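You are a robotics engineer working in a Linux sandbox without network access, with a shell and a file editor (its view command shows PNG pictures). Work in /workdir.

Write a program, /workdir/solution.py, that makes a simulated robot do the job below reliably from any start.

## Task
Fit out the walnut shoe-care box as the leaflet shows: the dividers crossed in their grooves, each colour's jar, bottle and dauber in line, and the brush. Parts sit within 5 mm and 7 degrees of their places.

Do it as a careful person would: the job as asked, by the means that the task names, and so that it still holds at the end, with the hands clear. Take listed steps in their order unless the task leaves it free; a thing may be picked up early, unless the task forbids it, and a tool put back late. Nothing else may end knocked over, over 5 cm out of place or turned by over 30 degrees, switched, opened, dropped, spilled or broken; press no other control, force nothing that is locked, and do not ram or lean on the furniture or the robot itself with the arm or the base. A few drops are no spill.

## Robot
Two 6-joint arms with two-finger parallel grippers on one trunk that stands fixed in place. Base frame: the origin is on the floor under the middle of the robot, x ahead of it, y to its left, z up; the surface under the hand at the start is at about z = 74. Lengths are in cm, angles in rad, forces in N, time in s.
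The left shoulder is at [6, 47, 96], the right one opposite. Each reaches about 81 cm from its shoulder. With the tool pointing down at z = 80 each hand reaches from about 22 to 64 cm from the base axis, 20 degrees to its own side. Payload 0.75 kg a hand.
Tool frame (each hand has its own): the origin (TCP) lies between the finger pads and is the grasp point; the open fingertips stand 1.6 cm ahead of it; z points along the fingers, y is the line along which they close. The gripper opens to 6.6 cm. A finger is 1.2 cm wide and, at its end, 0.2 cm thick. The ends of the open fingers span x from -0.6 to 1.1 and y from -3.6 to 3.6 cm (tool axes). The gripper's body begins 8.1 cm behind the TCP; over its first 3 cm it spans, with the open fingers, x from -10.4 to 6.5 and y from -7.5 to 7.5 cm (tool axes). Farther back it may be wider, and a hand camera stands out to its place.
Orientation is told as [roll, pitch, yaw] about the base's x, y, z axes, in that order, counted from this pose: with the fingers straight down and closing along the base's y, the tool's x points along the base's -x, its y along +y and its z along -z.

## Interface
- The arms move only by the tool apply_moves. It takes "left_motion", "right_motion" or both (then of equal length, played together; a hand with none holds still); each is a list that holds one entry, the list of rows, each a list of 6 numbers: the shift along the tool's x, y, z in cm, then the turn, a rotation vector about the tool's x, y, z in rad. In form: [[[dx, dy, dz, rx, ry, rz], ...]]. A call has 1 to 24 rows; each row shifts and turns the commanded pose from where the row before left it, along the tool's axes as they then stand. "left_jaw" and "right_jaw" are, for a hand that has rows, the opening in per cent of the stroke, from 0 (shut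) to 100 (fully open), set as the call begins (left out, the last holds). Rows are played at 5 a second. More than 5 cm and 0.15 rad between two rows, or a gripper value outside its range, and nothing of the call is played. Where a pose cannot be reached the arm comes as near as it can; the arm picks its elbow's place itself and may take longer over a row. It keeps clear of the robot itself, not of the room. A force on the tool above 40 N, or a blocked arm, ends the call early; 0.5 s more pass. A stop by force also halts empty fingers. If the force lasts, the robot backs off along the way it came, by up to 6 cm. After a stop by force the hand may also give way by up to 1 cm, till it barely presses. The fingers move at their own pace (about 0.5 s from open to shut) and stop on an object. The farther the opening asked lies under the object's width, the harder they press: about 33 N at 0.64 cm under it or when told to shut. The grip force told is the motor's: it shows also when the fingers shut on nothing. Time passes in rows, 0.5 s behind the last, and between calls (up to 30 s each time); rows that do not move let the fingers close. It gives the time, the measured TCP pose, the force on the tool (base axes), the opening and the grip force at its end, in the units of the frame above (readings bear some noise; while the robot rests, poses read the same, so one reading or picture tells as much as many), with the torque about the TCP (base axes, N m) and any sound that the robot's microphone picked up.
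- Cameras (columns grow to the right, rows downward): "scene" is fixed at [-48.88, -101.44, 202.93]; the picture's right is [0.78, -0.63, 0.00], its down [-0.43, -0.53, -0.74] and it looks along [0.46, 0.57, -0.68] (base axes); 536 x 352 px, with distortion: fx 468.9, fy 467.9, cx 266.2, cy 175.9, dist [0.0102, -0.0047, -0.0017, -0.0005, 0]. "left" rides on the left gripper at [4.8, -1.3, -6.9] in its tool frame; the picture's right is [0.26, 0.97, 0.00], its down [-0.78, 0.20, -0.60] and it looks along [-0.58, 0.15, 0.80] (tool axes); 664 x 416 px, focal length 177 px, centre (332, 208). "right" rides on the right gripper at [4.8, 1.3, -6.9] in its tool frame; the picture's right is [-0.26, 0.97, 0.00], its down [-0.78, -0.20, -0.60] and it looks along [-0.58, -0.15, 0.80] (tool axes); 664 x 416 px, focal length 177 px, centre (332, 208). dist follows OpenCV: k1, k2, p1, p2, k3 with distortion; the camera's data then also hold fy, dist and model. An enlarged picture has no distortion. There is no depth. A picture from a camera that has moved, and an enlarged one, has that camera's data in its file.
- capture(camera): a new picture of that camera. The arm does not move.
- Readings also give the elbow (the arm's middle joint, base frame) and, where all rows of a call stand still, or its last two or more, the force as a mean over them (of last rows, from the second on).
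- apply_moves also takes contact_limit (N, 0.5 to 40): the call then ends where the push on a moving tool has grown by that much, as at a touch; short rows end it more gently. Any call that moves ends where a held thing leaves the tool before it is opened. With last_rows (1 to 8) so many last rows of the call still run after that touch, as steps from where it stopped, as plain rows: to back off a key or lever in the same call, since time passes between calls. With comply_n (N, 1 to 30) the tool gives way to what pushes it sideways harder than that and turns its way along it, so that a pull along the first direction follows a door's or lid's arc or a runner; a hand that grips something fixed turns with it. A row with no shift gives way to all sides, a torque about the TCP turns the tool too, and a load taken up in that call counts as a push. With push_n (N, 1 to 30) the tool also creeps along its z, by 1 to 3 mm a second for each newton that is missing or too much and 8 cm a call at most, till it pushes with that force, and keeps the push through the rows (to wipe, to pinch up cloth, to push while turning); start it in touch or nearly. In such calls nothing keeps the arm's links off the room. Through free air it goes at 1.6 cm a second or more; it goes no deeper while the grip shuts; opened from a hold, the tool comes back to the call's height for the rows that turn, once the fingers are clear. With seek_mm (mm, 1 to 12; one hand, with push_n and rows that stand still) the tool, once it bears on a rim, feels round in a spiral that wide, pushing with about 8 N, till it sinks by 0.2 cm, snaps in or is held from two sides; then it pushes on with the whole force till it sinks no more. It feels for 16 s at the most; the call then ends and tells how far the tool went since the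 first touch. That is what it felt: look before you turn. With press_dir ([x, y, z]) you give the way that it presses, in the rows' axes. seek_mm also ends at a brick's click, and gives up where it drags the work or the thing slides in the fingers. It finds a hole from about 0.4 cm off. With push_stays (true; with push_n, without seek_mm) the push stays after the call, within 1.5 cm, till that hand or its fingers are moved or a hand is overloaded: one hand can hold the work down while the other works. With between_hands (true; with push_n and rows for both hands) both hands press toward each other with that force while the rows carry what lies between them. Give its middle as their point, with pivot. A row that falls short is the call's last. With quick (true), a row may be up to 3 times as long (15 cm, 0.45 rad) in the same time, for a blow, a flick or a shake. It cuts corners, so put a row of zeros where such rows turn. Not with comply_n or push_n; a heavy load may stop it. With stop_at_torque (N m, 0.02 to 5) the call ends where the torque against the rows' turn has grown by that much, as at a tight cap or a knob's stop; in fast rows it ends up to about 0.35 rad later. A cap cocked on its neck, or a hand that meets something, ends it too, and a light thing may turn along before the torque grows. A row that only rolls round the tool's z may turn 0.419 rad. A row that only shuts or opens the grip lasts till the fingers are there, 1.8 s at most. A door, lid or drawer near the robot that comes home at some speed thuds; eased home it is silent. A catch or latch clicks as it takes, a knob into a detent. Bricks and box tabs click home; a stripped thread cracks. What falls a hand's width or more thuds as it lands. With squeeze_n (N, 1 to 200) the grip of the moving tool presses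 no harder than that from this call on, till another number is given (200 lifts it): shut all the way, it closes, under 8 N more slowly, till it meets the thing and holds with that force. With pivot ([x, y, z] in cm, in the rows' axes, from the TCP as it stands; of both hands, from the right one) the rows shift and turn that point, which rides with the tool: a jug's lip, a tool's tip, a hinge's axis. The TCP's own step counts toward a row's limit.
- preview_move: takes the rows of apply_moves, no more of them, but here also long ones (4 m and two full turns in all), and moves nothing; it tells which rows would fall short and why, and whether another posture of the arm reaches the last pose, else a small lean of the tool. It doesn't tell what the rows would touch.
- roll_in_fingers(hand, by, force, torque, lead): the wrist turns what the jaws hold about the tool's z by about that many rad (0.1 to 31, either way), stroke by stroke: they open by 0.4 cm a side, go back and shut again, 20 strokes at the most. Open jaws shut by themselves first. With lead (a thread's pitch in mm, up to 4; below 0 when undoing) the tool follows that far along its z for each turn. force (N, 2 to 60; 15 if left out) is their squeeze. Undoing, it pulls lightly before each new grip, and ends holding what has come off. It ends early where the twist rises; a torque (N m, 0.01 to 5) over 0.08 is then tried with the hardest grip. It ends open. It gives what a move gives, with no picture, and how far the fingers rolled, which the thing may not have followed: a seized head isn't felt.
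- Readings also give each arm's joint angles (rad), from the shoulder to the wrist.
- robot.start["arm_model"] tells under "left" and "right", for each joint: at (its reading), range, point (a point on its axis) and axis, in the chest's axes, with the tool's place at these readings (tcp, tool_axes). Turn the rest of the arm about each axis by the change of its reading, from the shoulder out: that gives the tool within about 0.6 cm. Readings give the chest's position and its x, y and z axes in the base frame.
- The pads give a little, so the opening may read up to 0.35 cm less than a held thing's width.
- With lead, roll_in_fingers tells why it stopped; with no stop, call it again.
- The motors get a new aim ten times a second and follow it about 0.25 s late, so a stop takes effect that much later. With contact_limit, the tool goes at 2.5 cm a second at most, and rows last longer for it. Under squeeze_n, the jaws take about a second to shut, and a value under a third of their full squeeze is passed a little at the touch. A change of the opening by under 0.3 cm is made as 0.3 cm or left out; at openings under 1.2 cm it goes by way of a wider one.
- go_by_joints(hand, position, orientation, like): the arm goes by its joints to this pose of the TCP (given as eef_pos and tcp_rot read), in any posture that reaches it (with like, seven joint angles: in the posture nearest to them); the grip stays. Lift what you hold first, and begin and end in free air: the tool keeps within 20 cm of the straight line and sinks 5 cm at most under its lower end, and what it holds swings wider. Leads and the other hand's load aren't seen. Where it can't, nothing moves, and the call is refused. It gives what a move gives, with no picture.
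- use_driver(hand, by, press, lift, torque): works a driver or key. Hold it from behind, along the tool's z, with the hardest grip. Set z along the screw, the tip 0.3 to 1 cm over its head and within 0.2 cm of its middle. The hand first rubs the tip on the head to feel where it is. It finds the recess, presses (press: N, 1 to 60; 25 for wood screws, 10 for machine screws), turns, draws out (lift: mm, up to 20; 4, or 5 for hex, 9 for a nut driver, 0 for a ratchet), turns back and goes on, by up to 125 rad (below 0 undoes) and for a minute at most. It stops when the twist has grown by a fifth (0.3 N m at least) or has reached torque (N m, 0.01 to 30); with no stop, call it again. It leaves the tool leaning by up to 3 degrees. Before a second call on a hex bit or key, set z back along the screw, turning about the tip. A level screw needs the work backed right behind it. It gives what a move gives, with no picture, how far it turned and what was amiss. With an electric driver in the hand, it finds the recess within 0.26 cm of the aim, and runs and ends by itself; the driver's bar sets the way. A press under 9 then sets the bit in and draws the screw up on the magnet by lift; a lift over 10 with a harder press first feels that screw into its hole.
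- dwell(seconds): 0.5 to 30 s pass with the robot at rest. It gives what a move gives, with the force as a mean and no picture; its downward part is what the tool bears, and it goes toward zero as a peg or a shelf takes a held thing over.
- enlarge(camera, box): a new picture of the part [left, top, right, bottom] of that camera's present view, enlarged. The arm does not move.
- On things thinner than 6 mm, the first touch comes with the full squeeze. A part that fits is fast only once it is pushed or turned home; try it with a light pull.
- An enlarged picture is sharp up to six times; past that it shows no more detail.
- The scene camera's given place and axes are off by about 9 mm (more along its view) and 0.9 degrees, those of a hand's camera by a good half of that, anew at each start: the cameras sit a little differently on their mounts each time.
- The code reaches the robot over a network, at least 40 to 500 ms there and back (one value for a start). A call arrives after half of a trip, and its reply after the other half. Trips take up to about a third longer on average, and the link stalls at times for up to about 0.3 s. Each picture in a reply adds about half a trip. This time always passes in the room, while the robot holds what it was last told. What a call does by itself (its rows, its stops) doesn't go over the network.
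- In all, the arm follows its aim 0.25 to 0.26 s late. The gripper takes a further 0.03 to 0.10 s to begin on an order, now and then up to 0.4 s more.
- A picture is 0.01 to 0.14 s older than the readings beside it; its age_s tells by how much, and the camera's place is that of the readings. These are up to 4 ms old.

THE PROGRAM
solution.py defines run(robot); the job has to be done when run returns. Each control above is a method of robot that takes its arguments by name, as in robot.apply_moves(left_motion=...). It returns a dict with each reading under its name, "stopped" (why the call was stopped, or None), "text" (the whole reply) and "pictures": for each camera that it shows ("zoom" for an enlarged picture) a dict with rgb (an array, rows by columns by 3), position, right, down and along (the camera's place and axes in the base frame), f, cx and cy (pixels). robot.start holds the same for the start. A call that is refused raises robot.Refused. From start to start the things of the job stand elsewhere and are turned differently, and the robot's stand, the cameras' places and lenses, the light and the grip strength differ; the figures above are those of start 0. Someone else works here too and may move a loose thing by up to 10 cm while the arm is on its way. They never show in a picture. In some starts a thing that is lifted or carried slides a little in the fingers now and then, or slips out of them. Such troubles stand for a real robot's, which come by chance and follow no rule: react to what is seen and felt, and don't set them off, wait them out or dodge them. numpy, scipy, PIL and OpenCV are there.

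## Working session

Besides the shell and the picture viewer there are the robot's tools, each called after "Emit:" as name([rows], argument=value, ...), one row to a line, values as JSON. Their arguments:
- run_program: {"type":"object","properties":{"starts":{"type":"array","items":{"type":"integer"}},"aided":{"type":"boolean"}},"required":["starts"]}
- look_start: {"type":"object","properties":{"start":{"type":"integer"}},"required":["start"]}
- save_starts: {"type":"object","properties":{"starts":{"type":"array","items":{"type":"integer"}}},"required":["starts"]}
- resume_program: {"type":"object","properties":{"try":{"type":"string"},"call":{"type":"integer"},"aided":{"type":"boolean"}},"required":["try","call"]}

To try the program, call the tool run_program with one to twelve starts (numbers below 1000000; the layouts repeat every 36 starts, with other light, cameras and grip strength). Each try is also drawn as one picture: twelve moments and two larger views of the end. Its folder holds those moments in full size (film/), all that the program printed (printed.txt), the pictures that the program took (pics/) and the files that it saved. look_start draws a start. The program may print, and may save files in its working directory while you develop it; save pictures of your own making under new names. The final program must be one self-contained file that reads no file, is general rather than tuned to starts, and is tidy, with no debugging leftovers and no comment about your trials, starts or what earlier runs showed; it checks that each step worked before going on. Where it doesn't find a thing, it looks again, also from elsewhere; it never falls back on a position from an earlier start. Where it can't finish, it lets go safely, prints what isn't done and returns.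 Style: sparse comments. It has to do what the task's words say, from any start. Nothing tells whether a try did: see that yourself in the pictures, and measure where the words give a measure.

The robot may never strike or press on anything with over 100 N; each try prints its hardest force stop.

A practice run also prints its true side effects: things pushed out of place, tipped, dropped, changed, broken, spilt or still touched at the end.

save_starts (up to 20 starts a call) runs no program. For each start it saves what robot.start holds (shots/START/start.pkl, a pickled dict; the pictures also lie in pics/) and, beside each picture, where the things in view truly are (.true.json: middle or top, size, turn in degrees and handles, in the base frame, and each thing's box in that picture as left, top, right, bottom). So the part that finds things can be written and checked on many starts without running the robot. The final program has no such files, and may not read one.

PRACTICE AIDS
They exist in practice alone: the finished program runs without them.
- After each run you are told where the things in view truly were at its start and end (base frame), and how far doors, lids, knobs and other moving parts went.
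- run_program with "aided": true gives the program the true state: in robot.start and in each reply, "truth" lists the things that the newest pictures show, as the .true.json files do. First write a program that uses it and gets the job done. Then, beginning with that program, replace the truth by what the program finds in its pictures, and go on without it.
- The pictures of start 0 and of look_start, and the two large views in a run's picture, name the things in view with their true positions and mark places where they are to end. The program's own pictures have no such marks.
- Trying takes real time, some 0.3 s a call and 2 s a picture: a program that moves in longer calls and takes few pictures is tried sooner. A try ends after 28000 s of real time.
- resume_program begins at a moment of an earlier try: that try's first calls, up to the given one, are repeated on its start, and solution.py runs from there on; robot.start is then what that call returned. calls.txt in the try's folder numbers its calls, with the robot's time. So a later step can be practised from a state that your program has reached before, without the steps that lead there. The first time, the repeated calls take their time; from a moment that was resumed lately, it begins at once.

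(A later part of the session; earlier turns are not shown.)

```bash
cd /workdir && cat src/g_plan.py src/h_job.py | tail -n +331
```

```text
    def approach(self, leg, depth):
        arm = leg.arm
        other = self.planner.onward(arm, leg.seat)
        if not np.isfinite(other.cost):
            raise Mishap("the %s can't be put down as it is held" % leg.part.kind.name)
        leg.turns = other.turns
        goal = self.bench.where(leg.seat) @ leg.turns[1] @ arm.held[1]
        self.bench.call(arm)
        self.bench.travel(arm, arm.angles(shifted(goal, (depth + 1.8) * UP))[0])

    def work_in(self, arm, goal, start, end, rows, sway):
        """Lowers the part from one height over its seat to another, swaying it lightly so that it finds its way."""
        part, grasp = arm.held
        foot = inv(grasp)[:3, 3]
        axes = (goal @ inv(grasp))[:2, :2]
        light = arm.nimble(arm.angles(goal)[0], foot)
        sway = sway * np.array([1, 1, 0.0 if part.kind.round else 0.08])
        path = [arm.now]
        for k in range(1, rows + 1):
            wave = sway * np.sin(2 * np.pi * k / np.array([17, 7.3, 11.5])) * min(1, (rows - k) / 2)
            c = arm.angles(shifted(goal, (start + (end - start) * k / rows) * UP))[0]
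            path.append(c + light @ np.r_[axes @ wave[:2], wave[2]])
        arm.track(np.array(path))
        print("   work", round(start, 1), round(end, 1), "left", round(arm.height(goal, CONTACT), 2), gap(arm.tool, goal).round(3))  # dbg
        return arm.height(goal, CONTACT)

    def insert(self, arm, goal, depth, attempt):
        """Works a divider or a dauber into its narrow seat, and tells whether it went home."""
        sway = (0.12, 0.18, 0.25)[attempt % 3]
        arm.settle(goal, inv(arm.held[1])[:3, 3], 0.06)
        print("   hover", gap(arm.tool, shifted(goal, (depth + 0.5) * UP)).round(3))  # dbg
        if (self.work_in(arm, goal, depth + 0.3, depth - 0.6, 20, sway) > depth - 0.2
                or self.work_in(arm, goal, depth - 0.6, depth - 1.1, 14, sway) > depth - 0.6):
            return False
        left = self.work_in(arm, goal, depth - 1.1, -0.3, 18, 0.08)
        return left < 0.2 or left < 1.3 and self.work_in(arm, goal, -0.3, -0.7, 18, 0.15) < 0.2

    def lower(self, arm, goal, sway):
        arm.settle(goal, inv(arm.held[1])[:3, 3], 0.1)
        arm.glide(shifted(goal, -0.2 * UP), 0.8, False)
        print("   down", gap(arm.tool, goal).round(3))  # dbg
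        return arm.height(goal, CONTACT) < 0.1 or self.work_in(arm, goal, -0.2, -0.6, 8, sway) < 1.0

    def place(self, leg):
        bench, arm, part, kind = self.bench, leg.arm, leg.part, leg.part.kind
        depth = RIM - FLOOR if leg.seat.boxed else 0.0
        self.approach(leg, depth)
        narrow = leg.seat.boxed and kind.size[1] < 3
        hidden = kind in DAUBERS and not -0.2 < -arm.held[1][2, 0] < 0.6
        for attempt in range(4):
            goal = self.aim(leg, depth, narrow and (hidden or attempt > 0))
            if self.insert(arm, goal, depth, attempt) if narrow else self.lower(arm, goal, 0.1 * leg.seat.boxed):
                break
            arm.glide(shifted(goal, (depth + 1.8) * UP), 1.0, False)
            bench.calibration.unsettle(0.1, 0.005)
        else:
            self.planner.failures.append((arm.hand, goal))
            self.planner.misses[arm, leg.seat] += 1
            raise Mishap("the %s doesn't go down" % kind.name)
        bench.calibration.unsettle(0.05, 0.002)
        bench.put(part, bench.where(leg.seat) @ leg.turns[1])
        part.seat = None if leg.relay else leg.seat
        self.release(arm)
        shot, bench.just_found = bench.anchor(bench.shoot(arm)), False
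        score, seen = bench.measure(part, bench.where(part), [shot], 0.25, 0.03)
        print("  placed", kind.name, round(score, 2), gap(bench.where(part), seen).round(3))  # dbg
        if score < 0.25:
            part.T = part.seat = None
        elif not leg.seat.boxed:
            bench.put(part, bench.measure(part, bench.where(part), [shot])[1])

    def release(self, arm):
        width, arm.held = arm.opening, None
        arm.grip(min(OPEN, width + 1.0))
        steps = np.array([shifted(arm.tool, rise * UP) for rise in np.arange(2.8, 7)])
        arm.glide(steps[np.minimum(self.bench.room(steps, gripper_balls(arm.side, OPEN))[0], 0.2).argmax()], 1.0, False)
        arm.jaw = OPEN
        arm.glide(shifted(arm.tool, 2.4 * UP), 2.0)

    def inspect(self, parts):
        """Checks seated parts from several sides; one that is out of place is taken as loose again."""
        bench, shots = self.bench, []
        for _ in range(4):
            target = np.mean([bench.where(part)[:3, 3] for part in parts], 0)
            shots.append(bench.anchor(bench.view(target + 3 * UP, 16, shots)))
            if len(shots) > 1:
                found = [(part, *bench.measure(part, bench.where(part), shots, 0.2, 0.03)) for part in parts]
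                for part, score, seen in found: print("  inspect", part.kind.name, round(score, 2), np.round(part.seat.offset(inv(bench.box) @ seen), 3))  # dbg
                found = [(part, score, seen) for part, score, seen in found if score < 0.3 or not part.seat.holds(inv(bench.box) @ seen)]
                parts = [part for part, _, _ in found]
                if not parts:
                    return True
        for part, score, seen in found:
            print("UNSEATED", part.kind.name)  # dbg
            bench.put(part, seen)
            part.seat, part.T = None, part.T if score >= 0.3 else None
        return False

    def abandon(self, arm):
        """Lays the held part down on a free spot, whichever way up."""
        bench, part, balls = self.bench, arm.held[0], arm.balls
        height = TABLE + (balls[:, 2] + balls[:, 3]).max() + 0.1
        spots = grid(np.arange(bench.ground.front, 60, 3.0), np.arange(-36, 37, 3.0), np.arange(8) * np.pi / 4)
        tools = np.array([tool_pose((x, y, height), azimuth) for x, y, azimuth in spots])
        free, depth = bench.room(shifted(tools, 2 * UP), balls)
        goal = tools[(arm.strain(tools) + depth - 4 * free + 5 * ~bench.ground.bears(tools, balls[-len(part.kind.balls):])).argmin()]
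        bench.call(arm)
        bench.travel(arm, arm.angles(shifted(goal, 2 * UP))[0])
        arm.glide(goal, 1.0, False)
        part.last = carry(arm.load, part.kind.middle)
        self.release(arm)

    def open_seats(self, step):
        return [seat for seat in step if not any(part.seat is seat for part in self.bench.parts)]

    def pass_on(self, arm, step):
        """Deals with a part that is in the hand with no leg under way."""
        part = arm.held[0]
        goals = [seat for seats in STEPS for seat in self.open_seats(seats) if seat.kind is part.kind]
        self.detours += 1
        leg = self.planner.go_on(arm, goals, goals[0] in step) if self.detours < 7 else Leg()
        if not np.isfinite(leg.cost):
            print("ABANDON", part.kind.name)  # dbg
            self.abandon(arm)
        elif leg.arm is arm:
            self.place(leg)
        else:
            self.hand_over(arm, leg)

    def advance(self):
        """Takes the next step, and tells whether there was one left."""
        bench, planner = self.bench, self.planner
        step = next((step for step in STEPS if self.open_seats(step) or step not in self.checked), [])
        seats = self.open_seats(step)
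        for arm in bench.arms:
            if arm.held:
                self.pass_on(arm, step)
                return True
        for part in bench.parts:
            if part.T is None and part.searches:
                bench.locate(part)
        if not step:
            return False
        if not seats:
            if self.inspect([part for part in bench.parts if part.seat in step or part.seat and part.kind.round and step is STEPS[-1]]):
                self.checked.append(step)
            return True
        leg = planner.next_leg(seats)
        if leg is None:
            doubtful = [part for part in bench.parts if part.searches and not part.seat and any(part.kind is seat.kind for seat in seats)]
            for part in doubtful:
                part.T = None
            return bool(doubtful)
        try:
            self.pick(leg)
        except Mishap:
            leg.part.vain += [] if leg.arm.held else [leg.part.last]
            leg.part.T = leg.part.T if len(leg.part.vain) % 2 else None
            raise
        if leg.seat:
            self.place(leg)
        return True

    def recover(self, trouble):
        """Gets the busy arm clear and finds out what the hands still hold. Tells whether the work can go on."""
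        bench, busy = self.bench, self.bench.busy
        if isinstance(trouble, Stopped):
            self.planner.failures.append((busy.hand, busy.tool))
        for arm in bench.arms:
            if arm.held:
                held, part = arm.held, arm.held[0]
                part.last, arm.held = carry(arm.load, part.kind.middle), None
                arm.grip(0)
                arm.held = held if arm.opening > arm.grips.width - 0.45 else None
        if busy.held:
            busy.glide(shifted(busy.tool, max(1.0, TABLE + RIM + 2 - busy.load[2, 3]) * UP), 1.0, False)
        elif busy.jaw < OPEN:
            self.release(busy)
        elif isinstance(trouble, Stopped):
            busy.glide(shifted(busy.tool, 3 * UP), 1.0, False)
        return not isinstance(trouble, BoxMoved) or bench.relocate_box() or bench.relocate_box()

    def finish(self):
        """Empties the hands and takes them clear."""
        for arm in self.bench.arms:
            if arm.held:
                self.abandon(arm)
        for arm in self.bench.arms:
            self.bench.busy = arm
            self.bench.park(arm)
        return False

    def persist(self, step, turns):
        """Repeats a step, through mishaps, for as long as it has something to do."""
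        trouble = None
        for _ in range(turns):
            try:
                if trouble and not self.recover(trouble):
                    return
                trouble = None
                if not step():
                    return
            except Mishap as mishap:
                trouble = mishap
                print("MISHAP", trouble, "opening", self.bench.busy.opening, self.bench.busy.tool[:3, 3].round(1))  # dbg

    def run(self):
        self.persist(lambda: not self.bench.survey(), 3)
        if self.bench.ground:
            self.persist(self.advance, 120)
        else:
            print("The box wasn't found.")
        self.persist(self.finish, 4)
        missing = [seat.kind.name for step in STEPS for seat in self.open_seats(step)]
        if missing:
            print("Not in place:", ", ".join(missing))
        else:
            print("The box is fitted out." if STEPS[-1] in self.checked else "The last check of the box is missing.")
```

```bash
cd /workdir && cat src/d_arm.py src/c_vision.py
```

```text
# ---------------------------------------------------------------- arms

JOINTS = [0, 1, 3, 4, 5, 6]
LINK_TO_TOOL = np.array([[0.0, 0, 1], [0, 1, 0], [-1, 0, 0]])
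STRAIGHTEST = 0.25
OPEN = 6.6
DECK = np.array([14.0, 82.0])  # x and z of the front edge of the robot's own body
WRIST = np.array([(5, 0, -8, 2), (-8, 0, -10.8, 2.8), (0, 5.9, -6, 2.3), (0, -5.9, -6, 2.3), (0, 5.2, -9.6, 2.6), (0, -5.2, -9.6, 2.6),
                  (0, 0, -14, 4), (0, 0, -20, 4)])


def spin(axis, angle):
    R = np.zeros(np.shape(angle) + (3, 3))
    i, j = (axis + 1) % 3, (axis + 2) % 3
    R[..., axis, axis] = 1
    R[..., i, i] = R[..., j, j] = np.cos(angle)
    R[..., j, i] = np.sin(angle)
    R[..., i, j] = -np.sin(angle)
    return R


class Linkage:
    """Closed-form kinematics in the angles waist, shoulder, elbow bend, forearm roll, wrist pitch, roll."""

    def __init__(self, model, chest):
        points = carry(chest, np.array(model["point"])[JOINTS])
        tool = chest @ pose(model["tcp"], Rotation.from_matrix(np.array(model["tool_axes"]).T).as_matrix())
        self.shoulder = points[1]
        self.upper, self.fore = np.linalg.norm(points[2] - points[1]), np.linalg.norm(points[4] - points[2])
        self.hand = np.linalg.norm(tool[:3, 3] - points[4])
        c, _ = self.solve(tool)
        fore = spin(2, c[0]) @ spin(1, c[1] + c[2])
        axes = [UP, fore[:, 1], fore[:, 1], fore[:, 0], (fore @ spin(0, c[3]))[:, 1], tool[:3, 2]]
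        self.sign = np.sign((np.array(model["axis"])[JOINTS] @ chest[:3, :3].T * axes).sum(1))
        self.zero = c - self.sign * np.array(model["at"])[JOINTS]
        self.low, self.high = np.sort(np.array(model["range"])[JOINTS].T * self.sign + self.zero, axis=0)

    def forward(self, c):
        c = np.asarray(c, float)
        upper = spin(2, c[..., 0]) @ spin(1, c[..., 1])
        fore = upper @ spin(1, c[..., 2])
        hand = fore @ spin(0, c[..., 3]) @ spin(1, c[..., 4]) @ spin(0, c[..., 5])
        T = np.zeros(c.shape[:-1] + (4, 4))
        T[..., :3, :3], T[..., 3, 3] = hand @ LINK_TO_TOOL, 1
        T[..., :3, 3] = self.shoulder + self.upper * upper[..., 0] + self.fore * fore[..., 0] + self.hand * hand[..., 0]
        return T

    def solve(self, T):
        """The angles for a pose, and by how much the arm falls short of it."""
        w = T[..., :3, 3] - self.hand * T[..., :3, 2] - self.shoulder
        radius, reach = np.hypot(w[..., 0], w[..., 1]), np.linalg.norm(w, axis=-1)
        a, b = self.upper, self.fore
        bend = np.arccos(np.clip((reach ** 2 - a * a - b * b) / (2 * a * b), -1, math.cos(STRAIGHTEST)))
        short = np.maximum(reach - np.sqrt(a * a + b * b + 2 * a * b * np.cos(bend)), 0)
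        waist = np.arctan2(w[..., 1], w[..., 0])
        lift = -np.arctan2(w[..., 2], radius) - np.arctan2(b * np.sin(bend), a + b * np.cos(bend))
        M = np.swapaxes(spin(2, waist) @ spin(1, lift + bend), -1, -2) @ T[..., :3, :3] @ LINK_TO_TOOL.T
        return np.stack([waist, lift, bend, np.arctan2(M[..., 1, 0], -M[..., 2, 0]),
                         np.arccos(np.clip(M[..., 0, 0], -1, 1)), np.arctan2(M[..., 0, 1], M[..., 0, 2])], -1), short


def picture_pose(picture):
    axes = np.array([picture["right"], picture["down"], picture["along"]]).T
    return pose(picture["position"], Rotation.from_matrix(axes).as_matrix())


class Mishap(Exception):
    """A step didn't work as planned."""


class Stopped(Mishap):
    """A move ended early."""


class BoxMoved(Mishap):
    """A picture doesn't show the box where it should."""


class Arm:
    """One arm: its calibration, and moves that allow for the friction in its joints."""

    def __init__(self, robot, hand):
        self.robot, self.hand = robot, hand
        start = robot.start
        self.links = Linkage(start["arm_model"][hand], pose(start["chest position"], np.array(start["chest axes"]).T))
        self.side = np.sign(self.links.shoulder[1])
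        self.error = np.zeros(12)  # joint offsets, the fingers' shift, the camera's turn
        self.band = np.array([1.4, 23, 5, 1.5, 4, 2]) / 1000  # half of what each joint's friction swallows
        self.lessons = 0
        self.cast = np.ones(3)
        self.level = 150.0
        self.jaw, self.held, self.grips = OPEN, None, None
        self.note(start)
        self.command = self.links.forward(self.now + self.lead(self.now, np.zeros(6)))
        self.mount = self.given_mount = inv(self.reading) @ picture_pose(start["pictures"][hand])

    def note(self, reply):
        self.reply = reply
        R = Rotation.from_euler("xyz", reply[self.hand + "_tcp_rot"]).as_matrix() @ DOWN_TOOL
        self.reading = pose(reply[self.hand + "_eef_pos"], R)
        self.opening = reply[self.hand + "_opening"]

    def capture(self):
        """A picture, with the angles and the opening. The arm creeps on after a move, so its pose is read anew."""
        picture = self.robot.capture(camera=self.hand)["pictures"][self.hand]
        self.reading = picture_pose(picture) @ inv(self.given_mount)
        return picture, self.now, self.opening

    def true_pose(self, c, error=None):
        error = self.error if error is None else error
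        return self.links.forward(c + error[:6]) @ pose(error[6:9])

    def camera(self, c, error=None):
        error = self.error if error is None else error
        return self.true_pose(c, error) @ about((PAD, 0, TIP), error[9:]) @ self.mount

    def angles(self, T):
        c, short = self.links.solve(T @ pose(-self.error[6:9]))
        return c - self.error[:6], short

    @property
    def now(self):
        return self.links.solve(self.reading)[0]

    @property
    def tool(self):
        return self.true_pose(self.now)

    @property
    def load(self):
        """The pose of the held part."""
        return self.tool @ inv(self.held[1])

    @property
    def balls(self):
        """The gripper and what it holds, in the tool's frame."""
        balls = gripper_balls(self.side, max(self.opening, self.jaw))
        if self.held:
            part, grasp = self.held
            balls = np.vstack([balls, np.c_[carry(inv(grasp), part.kind.balls[:, :3]), part.kind.balls[:, 3]]])
        return balls

    def strain(self, T):
        """How awkward poses are for this arm; infinite where it can't take them."""
        c, short = self.angles(T)
        margin = np.minimum(c - self.links.low, self.links.high - c).min(-1)
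        bend, pitch = c[..., 2], c[..., 4]
        deck = (np.linalg.norm(np.maximum(carry(T, WRIST[:, :3])[..., ::2] - DECK, 0), axis=-1) - WRIST[:, 3]).min(-1)
        fair = (short < 1e-6) & (margin > 0.01) & (bend > STRAIGHTEST + 0.02) & (pitch > 0.17) & (np.abs(c[..., 3]) < 2.1) & (deck > 3.8)
        cost = 8 * np.maximum(0.95 - bend, 0) ** 2 + 6 * np.maximum(0.7 - pitch, 0) ** 2 + np.maximum(bend - 2, 0) ** 2
        cost += 0.3 * c[..., 3] ** 2 + 0.04 * c[..., 5] ** 2 + 2 * np.maximum(5.3 - deck, 0) ** 2
        cost += 150 * np.maximum(0.055 - margin, 0) + 50 * np.maximum(0.38 - bend, 0) + 50 * np.maximum(0.32 - pitch, 0)
        return np.where(fair, cost, np.inf)

    def lead(self, c, way):
        """How far the command has to run ahead. The shoulder's friction in lifting grows with the arm's reach."""
        reach = self.links.upper * math.cos(c[1]) + self.links.fore * math.cos(c[1] + c[2])
        lead = way * self.band
        lead[1] = (way[1] - 1) * self.band[1] * max(0.3, (reach - 12) / 42)
        return lead

    def learn(self, miss, way):
        """The commanded pose can't be read: what a free move missed by corrects its estimate, and that of the friction."""
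        miss = np.clip(miss, -0.02, 0.02) * (way != 0)
        gain = np.maximum((0.3, 0.5, 0.35, 0.2, 0.2, 0.2), 0.6 / (1 + 0.3 * self.lessons))
        rate = np.full(6, 0.05)
        gain[1], rate[1] = (gain[1], 0) if way[1] > 0 else (0.08, 0.2)
        self.command = self.links.forward(self.links.solve(self.command)[0] - gain * miss)
        self.band = np.clip(self.band + rate * way * miss, 0, (0.005, 0.04, 0.012, 0.006, 0.008, 0.006))
        self.lessons += 1

    def play(self, poses):
        """Sends commanded poses, one a row."""
        for first in range(0, len(poses), 24):
            rows, before = [], self.command
            for T in poses[first:first + 24]:
                step = inv(before) @ T
                rows.append(np.r_[step[:3, 3], turn_of(step[:3, :3])].tolist())
                before = T
            orders = {self.hand + "_motion": [rows], self.hand + "_jaw": float(np.clip(self.jaw / OPEN * 100, 0, 100))}
            try:
                self.note(self.robot.apply_moves(**orders))
            except self.robot.Refused as refusal:
                raise Mishap(str(refusal)) from refusal
            self.command = before
            if self.reply["stopped"] or "out of reach" in self.reply["text"]:
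                self.command, self.lessons = self.reading, 0
                raise Stopped(self.reply["stopped"] or "a pose is out of reach")
            if self.held and self.opening < self.grips.width - 0.45:
                raise Stopped("the part has left the fingers")

    def drive(self, commands):
        """Sends commanded angles, one set a row, with rows between where a step is too long."""
        poses, before = [], self.command
        for T in self.links.forward(commands):
            d = gap(before, T)
            parts = math.ceil(max(np.linalg.norm(d[:3]) / 4.8, np.linalg.norm(d[3:]) / 0.145, 1e-9))
            poses += [between(before, T, (k + 1) / parts) for k in range(parts)]
            before = T
        self.play(poses)

    def track(self, rows):
        """Moves through angles, one set a row, and gives the way that each joint turned last."""
        commands, anchor, way = [], rows[0], np.zeros(6)
        for c in rows[1:]:
            turned = np.abs(c - anchor) > 0.001
            way, anchor = np.where(turned, np.sign(c - anchor), way), np.where(turned, c, anchor)
            commands.append(c + self.lead(c, way))
        self.drive(commands + commands[-1:])
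        return way

    def follow(self, path, pace=4.0, free=True):
        path = np.vstack([self.now, path])
        steps = np.diff(path, axis=0)
        lengths = np.maximum(np.linalg.norm(np.diff(self.links.forward(path)[:, :3, 3], axis=0), axis=1),
                             np.maximum(28 * np.linalg.norm(steps, axis=1), 1e-6))
        along, marks = np.r_[0, np.cumsum(lengths)], [0.0]
        while marks[-1] < along[-1]:
            marks.append(marks[-1] + min(pace, 0.3 * pace + 0.7 * marks[-1], 0.15 * pace + 0.45 * (along[-1] - marks[-1])))
        way = self.track(np.array([np.interp(marks, along, joint) for joint in path.T]).T)
        if free and self.reply[self.hand + "_ft_force"][2] < 10:
            self.learn(path[-1] - self.now, way)

    def nimble(self, c, point):
        """Angles that shift a point of the tool by 1 cm in x and in y, or turn it about the vertical, by waist and wrist alone."""
        here = self.true_pose(c) @ pose(point)
        slopes = np.array([gap(here, self.true_pose(c + 1e-4 * e) @ pose(point)) for e in np.eye(6)]).T / 1e-4
        weights = np.array([1, 1, 0.1, 1, 1, 8])[:, None]
        light = slopes * weights * (1, 0, 0, 1, 1, 1)
        return (np.linalg.solve(light.T @ light + 0.3 * np.eye(6), light.T) * weights.T)[:, [0, 1, 5]]

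    def glide(self, T, pace=2.0, free=True):
        """Moves the tool along a straight line to a true pose."""
        here = self.tool
        count = 1 + int(np.linalg.norm(T[:3, 3] - here[:3, 3]) / 1.5)
        self.follow(self.angles(np.array([between(here, T, (k + 1) / count) for k in range(count)]))[0], pace, free)

    def settle(self, T, point, across=0.1, tries=3):
        """Trims the level place of a point of the tool, and its heading, without turning the heavy joints back."""
        for _ in range(tries):
            d = gap(self.tool @ pose(point), T @ pose(point))
            if math.hypot(d[0], d[1]) < across and abs(d[5]) < 0.008:
                return
            self.follow([self.now + self.nimble(self.now, point) @ d[[0, 1, 5]]])

    def height(self, T, point):
        return (carry(self.tool, point) - carry(T, point))[2]

    def descend(self, T, point, across=0.1):
        """Comes down to a pose in two steps, so that the friction is known for the last."""
        for _ in range(2):
            for rest in (0.45, 0.05, 0.0):
                if self.height(T, point) > rest + 0.15:
                    self.glide(shifted(T, rest * UP), 1.0)
            self.settle(T, point, across)
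            if self.height(T, point) > -0.25:
                return
            self.glide(shifted(T, 1.0 * UP), 1.0)
        self.glide(T, 1.0)

    def grip(self, width):
        self.jaw = width
        self.play([self.command] * 2)


# ---------------------------------------------------------------- pictures and fitting

TABLE_COLOUR = np.array([135.0, 145.0, 152.0])
# Shades of each material beside a table of the colour above, the first two as lit from the top, and the leeway of their hue.
SHADES = {
    "walnut": ([(116, 94, 85), (90, 72, 64), (60, 46, 38), (37, 29, 21), (27, 20, 12)], 0.075),
    "felt": ([(45, 71, 56), (36, 58, 45), (24, 42, 31)], 0.08),
    "pine": ([(235, 219, 185), (195, 177, 143), (132, 113, 85), (100, 82, 57), (78, 61, 39)], 0.055),
    "beech": ([(217, 175, 117), (184, 145, 94), (129, 98, 60), (85, 62, 36)], 0.055),
    "red": ([(157, 64, 72), (142, 47, 55), (110, 35, 40), (78, 20, 22), (80, 38, 33), (58, 28, 30)], 0.1),
    "brown": ([(154, 107, 81), (140, 89, 57), (112, 70, 42), (78, 48, 26), (55, 40, 30)], 0.07),
    "blue": ([(72, 96, 170), (53, 77, 149), (38, 57, 112), (24, 37, 74), (42, 44, 62)], 0.09),
    "black": ([(68, 72, 78), (51, 52, 56), (30, 31, 32), (15, 13, 12), (38, 33, 26)], 0.06),
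    "dark": ([(48, 48, 50), (30, 31, 32), (15, 13, 12), (41, 33, 22), (56, 47, 35)], 0.07),
    "brass": ([(210, 190, 110), (164, 139, 68), (120, 92, 34), (99, 68, 19)], 0.09),
    "white": ([(241, 252, 261), (210, 222, 230), (155, 158, 161), (120, 121, 121)], 0.045),
    "label": ([(160, 160, 157), (126, 125, 121), (98, 96, 92)], 0.03),
    "table": ([(140, 150, 157), (118, 127, 133), (92, 98, 102)], 0.04),
    "finger": ([(38, 39, 41), (20, 21, 22), (8, 8, 8)], 0.12),
}


def hue_space(rgb):
    c = np.log(np.asarray(rgb, np.float32) + 20)
    return np.stack([c[..., 0] - c[..., 1], c[..., 2] - c[..., 1], c.mean(-1)], -1)


HUE_LOW, HUE_STEP, HUE_BINS = np.float32([-0.9, -0.9, 3.0]), np.float32([0.0125, 0.0125, 0.07]), (170, 140, 42)


@functools.lru_cache(100)
def shade_table(shades, widths):
    axes = np.ix_(*[low + step * np.arange(n) for low, step, n in zip(HUE_LOW, HUE_STEP, HUE_BINS)])
    distances = (sum(np.float32((axis - s) / w) ** 2 for axis, s, w in zip(axes, shade, widths)) for shade in hue_space(shades))
    return np.uint8(255.5 / (1 + (functools.reduce(np.minimum, distances) / 4) ** 2)).ravel()


def palette(material, ceiling):
    """How much each bin of the hue space looks like a material, from 0 to 255, to a camera that clips at the ceiling."""
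    shades, leeway = SHADES[material.split()[0]]
    shades, range_ = (shades[:2], 0.16) if material.endswith(" top") else (shades, 0.22)
    clipped = [tuple(np.minimum(bright, ceiling)) for bright in np.outer((0.9, 1, 1.12), shades[0]) if (bright > ceiling).any()]
    return shade_table(tuple(shades + clipped), (leeway, leeway, range_))


def sample(image, uv):
    uv = np.ascontiguousarray(uv, np.float32)
    flat = uv.reshape(-1, 2)
    padded = np.zeros((-(-len(flat) // 512) * 512, 2), np.float32)
    padded[:len(flat)] = flat
    out = cv2.remap(image, padded.reshape(-1, 512, 2), None, cv2.INTER_LINEAR, borderMode=cv2.BORDER_CONSTANT)
    return out.reshape(-1, *image.shape[2:])[:len(flat)].reshape(uv.shape[:-1] + image.shape[2:])


class View:
    """A picture with the camera's pose and the parts that the fingers leave free."""

    def __init__(self, picture, camera, covers=()):
        self.camera, self.f = camera, picture["f"]
        self.centre = np.array([picture["cx"], picture["cy"]]) - 0.5
        rgb = picture["rgb"][:int(self.centre[1] + 0.85 * self.f) + 3]
        self.rgb, self.ceiling = cv2.GaussianBlur(rgb.astype(np.float32), (0, 0), 0.6), np.full(3, 255.0)
        self.free = np.zeros(rgb.shape[:2], np.uint8)
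        self.free[3:-3, 3:-3] = 255
        for points in covers:
            local = self.local(points)
            local[:, 2] = np.maximum(local[:, 2], 0.3)
            hull = cv2.convexHull((self.centre + self.f * local[:, :2] / local[:, 2:]).astype(np.int32))
            cv2.fillConvexPoly(self.free, hull, 0)

    def balance(self, table):
        self.rgb *= np.float32(TABLE_COLOUR / table)
        self.ceiling *= TABLE_COLOUR / table

    @property
    def eye(self):
        return self.camera[:3, 3]

    def local(self, X):
        return (X - self.eye) @ self.camera[:3, :3]

    def project(self, X):
        c = self.local(X)
        return np.where(c[..., 2:] > 0.5, self.centre + self.f * c[..., :2] / np.maximum(c[..., 2:], 0.5), -1e4)

    def sees(self, X):
        return sample(self.free, self.project(X)) > 252

    def rays(self, step=1):
        v, u = np.indices(self.free.shape, np.float32)[:, ::step, ::step]
        return unit(np.stack([u - self.centre[0], v - self.centre[1], np.full_like(u, self.f)], -1)) @ self.camera[:3, :3].T

    def table_colour(self, cast, leeway):
        """The commonest greyish colour where the picture shows the work area."""
        rays = self.rays(3)
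        X = self.eye + rays * (TABLE - self.eye[2]) / np.minimum(rays[..., 2:], -1e-3)
        pixels = cv2.blur(self.rgb, (3, 3))[::3, ::3][(self.free[::3, ::3] > 0) & (np.abs(X[..., :2] - (43, 0)) < (23, 52)).all(-1)] / cast
        d = hue_space(pixels) - hue_space(TABLE_COLOUR)
        fair = (np.abs(d[:, :2]).max(1) < leeway) & (np.abs(d[:, 2]) < 0.65)
        if fair.sum() < 300:
            return None
        pixels, d = pixels[fair], d[fair] / (0.025, 0.025, 0.15)
        seeds = d[::max(1, len(d) // 150)]
        weights = np.exp(-0.5 * ((d[None, ::4] - seeds[:, None]) ** 2).sum(-1))
        best = weights[weights.sum(1).argmax()]
        return best @ pixels[::4] / best.sum()

    def bins(self):
        bins = np.rint((hue_space(self.rgb) - HUE_LOW) / HUE_STEP).astype(np.int32)
        return np.ravel_multi_index(np.moveaxis(bins, -1, 0), HUE_BINS, mode="clip").astype(np.int32)

    def likeness(self, material):
        if material.endswith(" labelled"):
            return np.maximum(self.likeness(material.split()[0]), self.likeness("label"))
        peak = self.ceiling.max()
        return palette(material, np.rint(self.ceiling / peak * 100) / 100 * round(peak, -1)).take(self.bins)


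class Edges:
    """The model's edges in one view, with the picture's evidence along each edge point's normal."""

    def __init__(self, view, shape, T, freedom, reach, blockers, most):
        E = shape.edges(carry(inv(T), view.eye), T[2, :3])
        X = carry(T, E[:, :3])
        keep = view.sees(X)
        for other, where in blockers:
            back = inv(where)
            keep &= ~other.hides(carry(back, X), carry(back, view.eye), -0.02)
        keep = np.flatnonzero(keep)
        keep = keep[np.linspace(0, len(keep) - 1, min(most, len(keep))).astype(int)]
        E, X = E[keep], X[keep]
        self.count = len(X)
        if not self.count:
            return
        uv = view.project(X)
        along = unit(view.project(X + 0.01 * E[:, 3:6] @ T[:3, :3].T) - uv)
        normal = along[:, ::-1] * (1, -1)
        inward = view.project(X + 0.01 * E[:, 6:9] @ T[:3, :3].T) - uv
        normal *= np.where((normal * inward).sum(1) > 0, -1, 1)[:, None]
        moved = view.project(X[:, None] + 0.01 * freedom.flow(X))
        self.slope = ((moved - uv[:, None]) * normal[:, None]).sum(-1) / 0.01
        self.pixel = view.local(X)[:, 2] / view.f
        self.runs = E[:, 3:5] ** 2
        half = int(np.clip(reach * np.percentile(np.linalg.norm(self.slope, axis=1), 90), 4, 90)) + 3
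        self.offsets = np.arange(-half, half + 1.0)
        line = uv[:, None] + normal[:, None] * self.offsets[:, None]
        profile = sum(sample(view.rgb, line + along[:, None] * k) for k in (-1.2, 0, 1.2)) / 3
        step = np.linalg.norm(np.roll(profile, -1, 1) - np.roll(profile, 1, 1), axis=2)
        before, after = np.roll(step, 1, 1), np.roll(step, -1, 1)
        peak = (step > before) & (step >= after) & (np.roll(sample(view.free, line), -1, 1) > 252)
        peak[:, :2] = peak[:, -2:] = False
        self.exact = self.offsets + 0.5 * (before - after) / np.minimum(before - 2 * step + after, -1e-6) * peak
        contrast = (step / (profile.mean(2) + 35)) ** 2
        inside = np.zeros_like(step)
        for m in np.unique(E[:, 9]).astype(int):
            rows = E[:, 9] == m
            inside[rows] = sample(view.likeness(MATERIALS[m]), line[rows]) / 255
        inner, outer = np.maximum(np.roll(inside, 1, 1), np.roll(inside, 2, 1)), np.roll(inside, -2, 1)
        self.weight = peak * contrast / (contrast + 0.015) * inner * (1 - 0.3 * outer)

    def votes(self, blur):
        spread = np.exp(-0.5 * (np.arange(-int(3 * blur) - 1, int(3 * blur) + 2) / blur) ** 2)
        return np.minimum(cv2.filter2D(self.weight.astype(np.float32), -1, spread[None], borderType=cv2.BORDER_CONSTANT),
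                          cv2.dilate(self.weight.astype(np.float32), np.ones((1, 2 * int(2 * blur) + 3))))

    def match(self, a, width):
        d = self.exact - (self.slope @ a)[:, None]
        fit = self.weight * np.exp(-0.5 * (d / width) ** 2)
        k = np.arange(self.count), fit.argmax(1)
        return d[k], fit[k]


class Fit:
    """The score is the share of the edges that were found; weakest is that of those along x or those along y."""

    def __init__(self, motion, information, matches=np.zeros(0), runs=np.zeros((0, 2))):
        self.motion, self.information, self.count = motion, information, len(matches)
        self.score = matches.sum() / max(self.count, 1)
        self.weakest = ((matches @ runs + 10 * self.score) / (runs.sum(0) + 10)).min()


def search(sets, size, samples=1500):
    """Coarse alignment: a shrinking cloud of trial motions votes on the edge evidence."""
    cloud = RNG.normal(size=(samples, size)) * 1.1
    total = sum(e.count for e in sets)
    for _ in range(7):
        spread = np.linalg.cholesky(np.cov(cloud.T).reshape(size, size) + 1e-8 * np.eye(size))
        score = -0.004 * (cloud ** 2).sum(1)
        for e in sets:
            blur = max(0.9, 0.22 * np.median(np.linalg.norm(e.slope @ spread, axis=1)))
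            at = np.clip(np.rint(cloud @ e.slope.T - e.offsets[0]).astype(int), 0, len(e.offsets) - 1)
            score += e.votes(blur)[np.arange(e.count), at].sum(1) / total
        elite = cloud[np.argsort(-score)[:samples // 25]]
        jitter = np.linalg.cholesky(np.cov(elite.T).reshape(size, size) + 1e-8 * np.eye(size))
        cloud = elite[RNG.integers(len(elite), size=samples)] + 0.5 * RNG.normal(size=(samples, size)) @ jitter.T
        cloud[0] = elite[0]
    return cloud[0]


def fit(sights, freedom, blockers=(), coarse=True):
    """Moves the shapes in sights, a list of (view, shape, pose), as one body onto the pictures' edges."""
    size = freedom.basis.shape[1]
    a = np.zeros(size)

    def gather(reach, most):
        D = freedom.motion(a)
        here = Freedom(carry(D, freedom.centre), freedom.basis)
        sets = [Edges(view, shape, D @ T, here, reach, blockers, most) for view, shape, T in sights]
        return [e for e in sets if e.count]

    for reach in ((3.0, 1.0) if coarse else ()):
        sets = gather(reach, max(60, 260 // len(sights)))
        if sum(e.count for e in sets) < 8:
            return Fit(np.eye(4), np.eye(size))
        for e in sets:
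            e.slope *= reach / 3
        a = a + search(sets, size) * reach / 3
    for widths in ((2.5, 2.0, 1.5, 1.5), (1.5, 1.2, 1.0, 1.0)):
        sets = gather(0.3, 900)
        if sum(e.count for e in sets) < 8:
            return Fit(np.eye(4), np.eye(size))
        step = np.zeros(size)
        for width in widths:
            H, g, matches = np.eye(size), -(a + step), []
            for e in sets:
                d, w = e.match(step, width * np.maximum(1, 0.035 / e.pixel)[:, None])
                matches.append(w)
                w = w / (1.0 + (0.05 / e.pixel) ** 2)
                H += e.slope.T @ (e.slope * w[:, None])
                g += e.slope.T @ (w * d)
            step = step + np.linalg.solve(H, g)
        a = a + step
    return Fit(freedom.motion(a), H, np.concatenate(matches), np.concatenate([e.runs for e in sets]))
```

```bash
cd /workdir && cat runs/041_start2062/log.txt | grep -v "box fit" | cut -c1-170 | head -150
```

```text
   [call 3 picture 1]
   [call 5 picture 2]
   [call 7 picture 3]
   [call 9 picture 4]
   [call 11 picture 5]
   [call 13 picture 6]
   [call 16 picture 7]
   [call 18 picture 8]
   [call 20 picture 9]
   [call 22 picture 10]
   [call 24 picture 11]
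   [call 26 picture 12]
   [call 28 picture 13]
   [call 30 picture 14]
   [call 33 picture 15]
   [call 35 picture 16]
   [call 38 picture 17]
   [call 40 picture 18]
   [call 43 picture 19]
   [call 46 picture 20]
   find long divider 1 1.18 0 [ 38.37 -15.54  76.51   0.     0.     1.  ]
   find short divider 1 1.07 0 [37.54 -9.55 76.67  0.    0.    1.  ]
   find short divider 1 1.08 0 [37.56 -9.71 76.7   0.    0.    1.  ]
   find short divider 1 1.07 0 [37.53 -9.47 76.65  0.    0.    1.  ]
   find black bottle 1 1.75 0 [43.89 14.64 78.14  0.    0.    1.  ]
   find brown bottle 1 1.55 0 [63.9   2.37 78.16  0.    0.    1.  ]
   find red bottle 1 1.73 0 [36.77 27.49 78.24  0.    0.    1.  ]
   find blue bottle 1 1.87 0 [52.21 13.81 78.11  0.    0.    1.  ]
   find black jar 1 1.77 0 [ 65.48 -19.84  76.54   0.     0.     1.  ]
   find brown jar 1 1.72 0 [35.72  9.88 76.72  0.    0.    1.  ]
   find red jar 1 1.69 0 [ 66.7  -11.97  76.49   0.     0.     1.  ]
   find blue jar 1 1.92 0 [70.25 20.74 76.61  0.    0.    1.  ]
   find black dauber 1 1.83 0 [ 65.34 -43.87  79.7    0.     0.     1.  ]
   find brown dauber 1 1.49 0 [ 56.86 -43.89  79.74   0.     0.     1.  ]
   find red dauber 1 1.63 0 [ 52.69 -43.95  79.76   0.     0.     1.  ]
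   find blue dauber 1 1.49 0 [ 61.14 -43.94  79.71   0.     0.     1.  ]
   find brush 1 1.6 0 [ 60.65 -31.65  76.52   0.     0.     1.  ]
   [call 48 picture 21]
   [call 50 picture 22]
   [call 53 picture 23]
   find long divider 1 1.72 0 [ 38.48 -15.64  76.47   0.     0.     1.  ]
   [call 55 picture 24]
   [call 57 picture 25]
   [call 60 picture 26]
   find short divider 1 -0.03 0 [ 35.44 -12.09  76.45   0.     0.     1.  ]
   [call 62 picture 27]
   [call 65 picture 28]
   find short divider 1 1.17 0 [ 38.65 -33.97  76.32   0.     0.     1.  ]
   [call 68 picture 29]
   [call 70 picture 30]
   [call 73 picture 31]
   find short divider 1 -0.03 0 [ 35.4  -12.06  76.58   0.     0.     1.  ]
   [call 76 picture 32]
   [call 79 picture 33]
   [call 83 picture 34]
   [call 85 picture 35]
   [call 88 picture 36]
   [call 90 picture 37]
   [call 92 picture 38]
   [call 94 picture 39]
   [call 96 picture 40]
   [call 98 picture 41]
   [call 101 picture 42]
   [call 103 picture 43]
   [call 105 picture 44]
   [call 107 picture 45]
   [call 109 picture 46]
   [call 111 picture 47]
   find short divider 1 0.9 0 [ 41.   -41.7   76.41   0.     0.     1.  ]
   [call 113 picture 48]
   [call 115 picture 49]
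   [call 118 picture 50]
   find short divider 1 0.59 0 [ 52.32 -26.7   76.48   0.     0.     1.  ]
   [call 120 picture 51]
   find short divider 1 -0.16 0 [ 30.56 -23.88  76.5    0.     0.     1.  ]
   [call 123 picture 52]
   find short divider 1 0.66 0 [60.43 -6.61 76.46  0.    0.    1.  ]
   [call 126 picture 53]
   find short divider 1 -0.23 0 [60.59 -6.32 76.5   0.    0.    1.  ]
   [call 129 picture 54]
   find short divider 1 -0.24 0 [ 31.14 -32.57  76.44   0.     0.     1.  ]
   [call 131 picture 55]
   [call 133 picture 56]
   [call 135 picture 57]
   [call 137 picture 58]
   [call 139 picture 59]
   [call 141 picture 60]
   [call 144 picture 61]
   [call 146 picture 62]
   [call 148 picture 63]
   [call 150 picture 64]
   [call 152 picture 65]
   [call 154 picture 66]
   find short divider 1 0.78 0 [ 41.   -41.69  76.48   0.     0.     1.  ]
   [call 156 picture 67]
  pick long divider right score 0.45 off [-0.06  0.05  0.08  0.    0.   -0.  ] lean 16 cost 0.7  
   down [ 0.012  0.021 -0.084  0.001 -0.005 -0.004]
   opening 0.49 [ 0.001 -0.046 -0.051  0.001 -0.001  0.002]
   [call 162 picture 68]
   lifted [0.27, 0.28] 87 [-0.154  0.009  0.055 -0.001 -0.006  0.003]
   [call 166 picture 69]
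   held [0.42, 0.43] 87 [-0.11   0.011  0.051 -0.002  0.001  0.004]
   hover [-0.    -0.092  0.163  0.01  -0.008  0.003]
   work 3.7 2.8 left 2.83 [ 0.059 -0.025 -2.826 -0.001 -0.001 -0.002]
   work 2.8 2.3 left 2.4 [ 0.059 -0.014 -2.404 -0.004  0.002  0.002]
   work 2.3 -0.3 left -0.04 [-0.023 -0.083  0.044 -0.002  0.005  0.002]
   [call 176 picture 70]
  placed long divider 0.62 [ 0.027 -0.022  0.019  0.001  0.    -0.002]
   [call 178 picture 71]
   [call 180 picture 72]
   [call 183 picture 73]
   find short divider 1 1.12 0 [ 40.99 -41.72  76.5    0.     0.     1.  ]
   [call 185 picture 74]
   [call 187 picture 75]
   [call 190 picture 76]
   find short divider 1 1.06 0 [ 39.83 -37.66  76.49   0.     0.     1.  ]
   [call 192 picture 77]
   find short divider 1 1.02 0 [ 41.03 -37.3   76.48   0.     0.     1.  ]
   [call 195 picture 78]
   find short divider 1 0.98 0 [ 41.04 -37.3   76.48   0.     0.     1.  ]
   [call 197 picture 79]
   [call 199 picture 80]
  inspect long divider 0.63 [0.036 0.003]
   [call 201 picture 81]
  pick short divider right score 0.21 off [ 0.04  0.41  0.03  0.    0.   -0.01] lean 0 cost 0.4  
MISHAP the short divider isn't where it was opening 6.58 [ 36.1 -34.6  82.6]
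   [call 203 picture 82]
   [call 205 picture 83]
   [call 208 picture 84]
   find short divider 28 1.05 0 [ 48.81 -17.56  80.12  -0.01  -0.09   1.  ]
   [call 210 picture 85]
   find short divider 28 1.03 0 [ 48.81 -17.55  80.12  -0.01  -0.09   1.  ]
   [call 212 picture 86]
   find short divider 28 1.4 0 [ 62.39 -11.98  76.5    0.     0.     1.  ]
   [call 214 picture 87]
  pick short divider right score 0.31 off [ 0.07  0.09 -0.    0.    0.   -0.  ] lean 0 cost 0.4  
   down [ 0.016 -0.    -0.076  0.    -0.002 -0.   ]
   opening 0.49 [-0.055 -0.045 -0.056 -0.006 -0.001 -0.003]
   [call 221 picture 88]
   lifted [0.27, 0.27] 52 [ 0.001 -0.001  0.039  0.001 -0.002  0.002]
   [call 225 picture 89]
   held [0.37, 0.38] 53 [ 0.024  0.006  0.041 -0.001 -0.002  0.002]
   hover [-0.073  0.013 -0.255  0.004  0.001  0.002]
   work 3.7 2.8 left 2.92 [-0.053  0.016 -2.925 -0.003  0.003  0.001]
   work 2.8 2.3 left 2.46 [ 0.047  0.068 -2.459  0.002 -0.002 -0.004]
   work 2.3 -0.3 left 0.01 [-0.075 -0.005 -0.008 -0.     0.003 -0.001]
   [call 236 picture 90]
  placed short divider 0.75 [ 0.261  0.045  0.174  0.    -0.049  0.003]
   [call 238 picture 91]
  pick short divider right score 0.25 off [ 0.36  0.25  0.    0.    0.   -0.  ] lean 0 cost 1.1  
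```

```bash
cd /workdir && ls dev && cat dev/hook.py dev/main_exp.py && cat dev/t53.py && ls runs/041_start2062 | head -20
```

```text
Tw.npy
boxfits.pkl
cache
cases.py
cmd_exp.py
drop.py
e1.py
ed.py
exp_base.py
grounds.pkl
hook.py
joints.py
judge.py
last_dev_solution.py
lib.py
light.pkl
m1.py
m2.pkl
m2.py
m3.py
main_exp.py
main_map.py
meas.py
mounts.pkl
moved.py
pics.py
plot.py
poses16.pkl
scene1.npy
scenes.py
shades.pkl
sheet.py
state.py
survey_exp.py
t1.py
t10.py
t11.py
t12.py
t13.py
t14.py
t15.py
t16.py
t17.py
t18.py
t19.py
t2.py
t20.py
t21.py
t22.py
t23.py
t24.py
t25.py
t26.py
t27.py
t28.py
t3.py
t30.py
t31.py
t32.py
t33.py
t34.py
t35.py
t36.py
t37.py
t38.py
t39.py
t4.py
t40.py
t41.py
t42.py
t43.py
t44.py
t45.py
t46.py
t47.py
t48.py
t49.py
t5.py
t50.py
t51.py
t52.py
t53.py
t54.py
t55.py
t56.py
t57.py
t58.py
t59.py
t6.py
t7.py
t8.py
t9.py
views9.py


# ---- development hook
import pickle, sys, time, traceback
_log = open('log.txt', 'w')
def print(*a):
    _log.write(' '.join(str(x) for x in a) + '\n'); _log.flush()
class Recorder:
    def __init__(self, robot):
        self.robot, self.start, self.Refused, self.calls = robot, robot.start, robot.Refused, []
        self.truth = {}
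        self.keep(robot.start)
    def keep(self, r):
        for i, t in enumerate(r.get('truth', [])): self.truth[t['name']] = t
    def __getattr__(self, name):
        def call(**k):
            r = getattr(self.robot, name)(**k)
            slim = {a: b for a, b in r.items() if a != 'pictures'}
            slim['pictures'] = {c: dict(p, rgb=cv2.imencode('.jpg', p['rgb'], [cv2.IMWRITE_JPEG_QUALITY, 96, cv2.IMWRITE_JPEG_SAMPLING_FACTOR, cv2.IMWRITE_JPEG_SAMPLING_FACTOR_444])[1]) for c, p in r.get('pictures', {}).items()}
            self.calls.append((name, k, slim)); self.keep(r)
            if r.get('stopped'): print('   STOP', len(self.calls), r['stopped'])
            if name in ('capture', 'enlarge'):
                _pictures[0] += 1; print('   [call %d picture %d]' % (len(self.calls), _pictures[0]))
            return r
        return call
    def save(self, **more):
        pickle.dump(dict(start=self.start, calls=self.calls, fits=_fits, **more), open('rec.pkl', 'wb'))
_plain_fit, _fits = fit, {}
def fit(sights, freedom, blockers=(), coarse=True):
    found = _plain_fit(sights, freedom, blockers, coarse)
    for view, shape, T in sights:
        if hasattr(view, 'number') and view.number > 20:
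            U = found.motion @ T
            E = shape.edges(carry(inv(U), view.eye), U[2, :3])
            _fits.setdefault(view.number, []).append(view.project(carry(U, E[:, :3])).astype(np.float32))
    return found
_plain_init, _pictures = Shot.__init__, [0]
def _numbered(self, *a, **k):
    _plain_init(self, *a, **k); self.number = _pictures[0]
Shot.__init__ = _numbered
def run(robot):
    np.set_printoptions(suppress=True, linewidth=200)
    robot = Recorder(robot)
    try:
        Job(robot).run()
    except Exception:
        print(traceback.format_exc())
    robot.save()
from cases import *
# survey margins (rating - sure) from a run's pictures, checked against the truth
for run in sys.argv[1:]:
    o=io.StringIO(); R=pickle.load(open(f'/workdir/runs/{run}/rec.pkl','rb')); P=pictures(run); b=Bench(Fake(R['start']))
    with contextlib.redirect_stdout(o):
        b.learnt=1
        def take(k):
            hand,p,opening,_=P[k-1]; arm=b.arms[HANDS.index(hand)]
            return dict(p,rgb=cv2.imdecode(p['rgb'],1)),arm.links.solve(picture_pose(p)@inv(arm.given_mount))[0],opening
        for arm,first in zip(b.arms,(1,7)): learn_camera(arm,[take(k) for k in range(first,first+6)])
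        shots=shots_of(b,P,range(1,21)); b.find_box(shots)
        for v in shots: v.refresh()
        chart=Chart(shots)
    box={h:[] for h in HANDS}
    for s in shots:
        if b.box_share(s)>0.3: box[s.arm.hand].append(fit([(s,BOX,b.box)],b.calibration.freedom(s)).weakest)
    D={}
    for k in range(20):
        for t in P[k][3]: D[t['name'],tuple(np.round(t['centre']))]=t
    tb=[t for t in D.values() if 'box' in t['name']]
    off=b.box@inv(planar(*tb[0]['centre'][:2],TABLE,np.radians(tb[0]['yaw']+90))) if tb else None
    out=[]
    for p in b.parts:
        s=io.StringIO()
        with contextlib.redirect_stdout(s): b.find(p,chart)
        ts=[t for t in D.values() if t['name'].replace(' polish','').replace(' tint','').replace('buffing ','')==p.kind.name]
        bad=ts and min(np.linalg.norm(carry(off,t['centre'])-p.last) for t in ts)>1.2
        r=rating(s,p.kind.name); out.append('%3d'%(100*(float(r if r!='-' else 0)-p.kind.sure))+('!' if bad else ' '))
    print('%-5s'%run[9:],''.join(out),'box',' '.join('%.2f/%.2f'%(np.median(v),np.min(v)) for v in box.values()),flush=True)
calls.txt
film
film.png
log.txt
pics
printed.txt
rec.pkl
solution.py
```

```bash
cd /workdir && cat runs/041_start2062/log.txt | grep -v "box fit" | grep -v "\[call" | cut -c1-150 | tail -n +59 | grep -v "work \|hover\|down \|held \|lifted\|opening 0" | head -150
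```

```text
  pick short divider right score 0.25 off [ 0.36  0.25  0.    0.    0.   -0.  ] lean 0 cost 1.1  
MISHAP the short divider isn't where it was opening 6.58 [ 44.1 -36.3  82.9]
   find short divider 28 1.06 0 [ 39.75 -37.54  76.54   0.     0.     1.  ]
   find short divider 28 1.02 0 [ 39.76 -37.55  76.56   0.     0.     1.  ]
   find short divider 28 1.04 0 [ 66.01 -16.79  77.29  -0.12   0.79   0.6 ]
   find short divider 28 1.05 0 [ 66.03 -16.77  77.29  -0.11   0.79   0.61]
   find short divider 28 0.95 0 [ 39.76 -37.55  76.56   0.     0.     1.  ]
   find short divider 28 1.19 0 [39.31 51.19 74.32  0.   -1.   -0.02]
   find short divider 28 1.04 0 [ 51.17 -14.1   80.     0.     0.22   0.98]
   find short divider 28 1.05 0 [ 51.18 -14.09  79.97   0.     0.21   0.98]
   find short divider 28 0.84 0 [48.57 10.68 75.82  0.2  -0.97 -0.13]
   find short divider 28 0.86 0 [ 39.18 -28.16  75.49   0.09  -0.74  -0.67]
   find short divider 28 0.87 0 [ 39.15 -28.16  75.49   0.08  -0.75  -0.66]
   find short divider 28 1.02 0 [38.35 50.15 77.5   0.03 -0.74 -0.67]
   find short divider 28 1.19 0 [47.64 54.65 74.69  0.01 -1.    0.02]
   find short divider 28 1.21 0 [47.63 54.71 74.77 -0.   -1.   -0.01]
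   STOP 338 stopped in row 6 (left hand): the arm was blocked (hand on something outside); the commanded pose is now the measured one
MISHAP stopped in row 6 (left hand): the arm was blocked (hand on something outside); the commanded pose is now the measured one opening 6.61 [44.9 65
   STOP 340 stopped in row 14 (left hand): the arm was blocked (hand on something outside); the commanded pose is now the measured one
MISHAP stopped in row 14 (left hand): the arm was blocked (hand on something outside); the commanded pose is now the measured one opening 6.58 [44.6 6
   find short divider 28 0.76 0 [47.72 63.35 76.53 -0.29 -0.62 -0.73]
   find short divider 28 1.05 0 [46.4  51.18 77.76  0.13  0.51  0.85]
   find short divider 28 0.66 0 [47.17 35.34 75.93  0.    0.    1.  ]
   find short divider 28 0.85 0 [46.66 36.32 77.19  0.17 -0.39  0.9 ]
   find short divider 28 0.81 0 [47.33 29.58 74.4  -0.05  1.   -0.08]
   find short divider 28 0.81 0 [ 34.79 -34.58  76.64   0.     0.     1.  ]
   STOP 389 stopped in row 13 (left hand): the force on the tool passed its limit at 40 N (the readings are from after the stop); the commanded pose i
MISHAP stopped in row 13 (left hand): the force on the tool passed its limit at 40 N (the readings are from after the stop); the commanded pose is now
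   find short divider 28 1.06 0 [46.29 54.72 78.1   0.09  0.56  0.83]
   find short divider 28 1.07 0 [46.31 54.66 78.09  0.06  0.56  0.83]
   find short divider 28 0.95 0 [46.44 31.19 77.2   0.38 -0.92 -0.07]
   find short divider 28 0.9 0 [38.   51.03 74.39 -0.02  1.    0.08]
   find short divider 28 0.9 0 [46.68 29.88 74.47  0.06 -1.   -0.03]
  pick short divider left score 0.16 off [-0.11 -0.18 -0.01 -0.01  0.01  0.  ] lean 10 cost 13.0  spare
MISHAP the short divider isn't where it was opening 6.61 [46.8 33.5 80.4]
Not in place: short divider, short divider, black jar, brown jar, red jar, blue jar, black bottle, brown bottle, red bottle, blue bottle, black dauber
```

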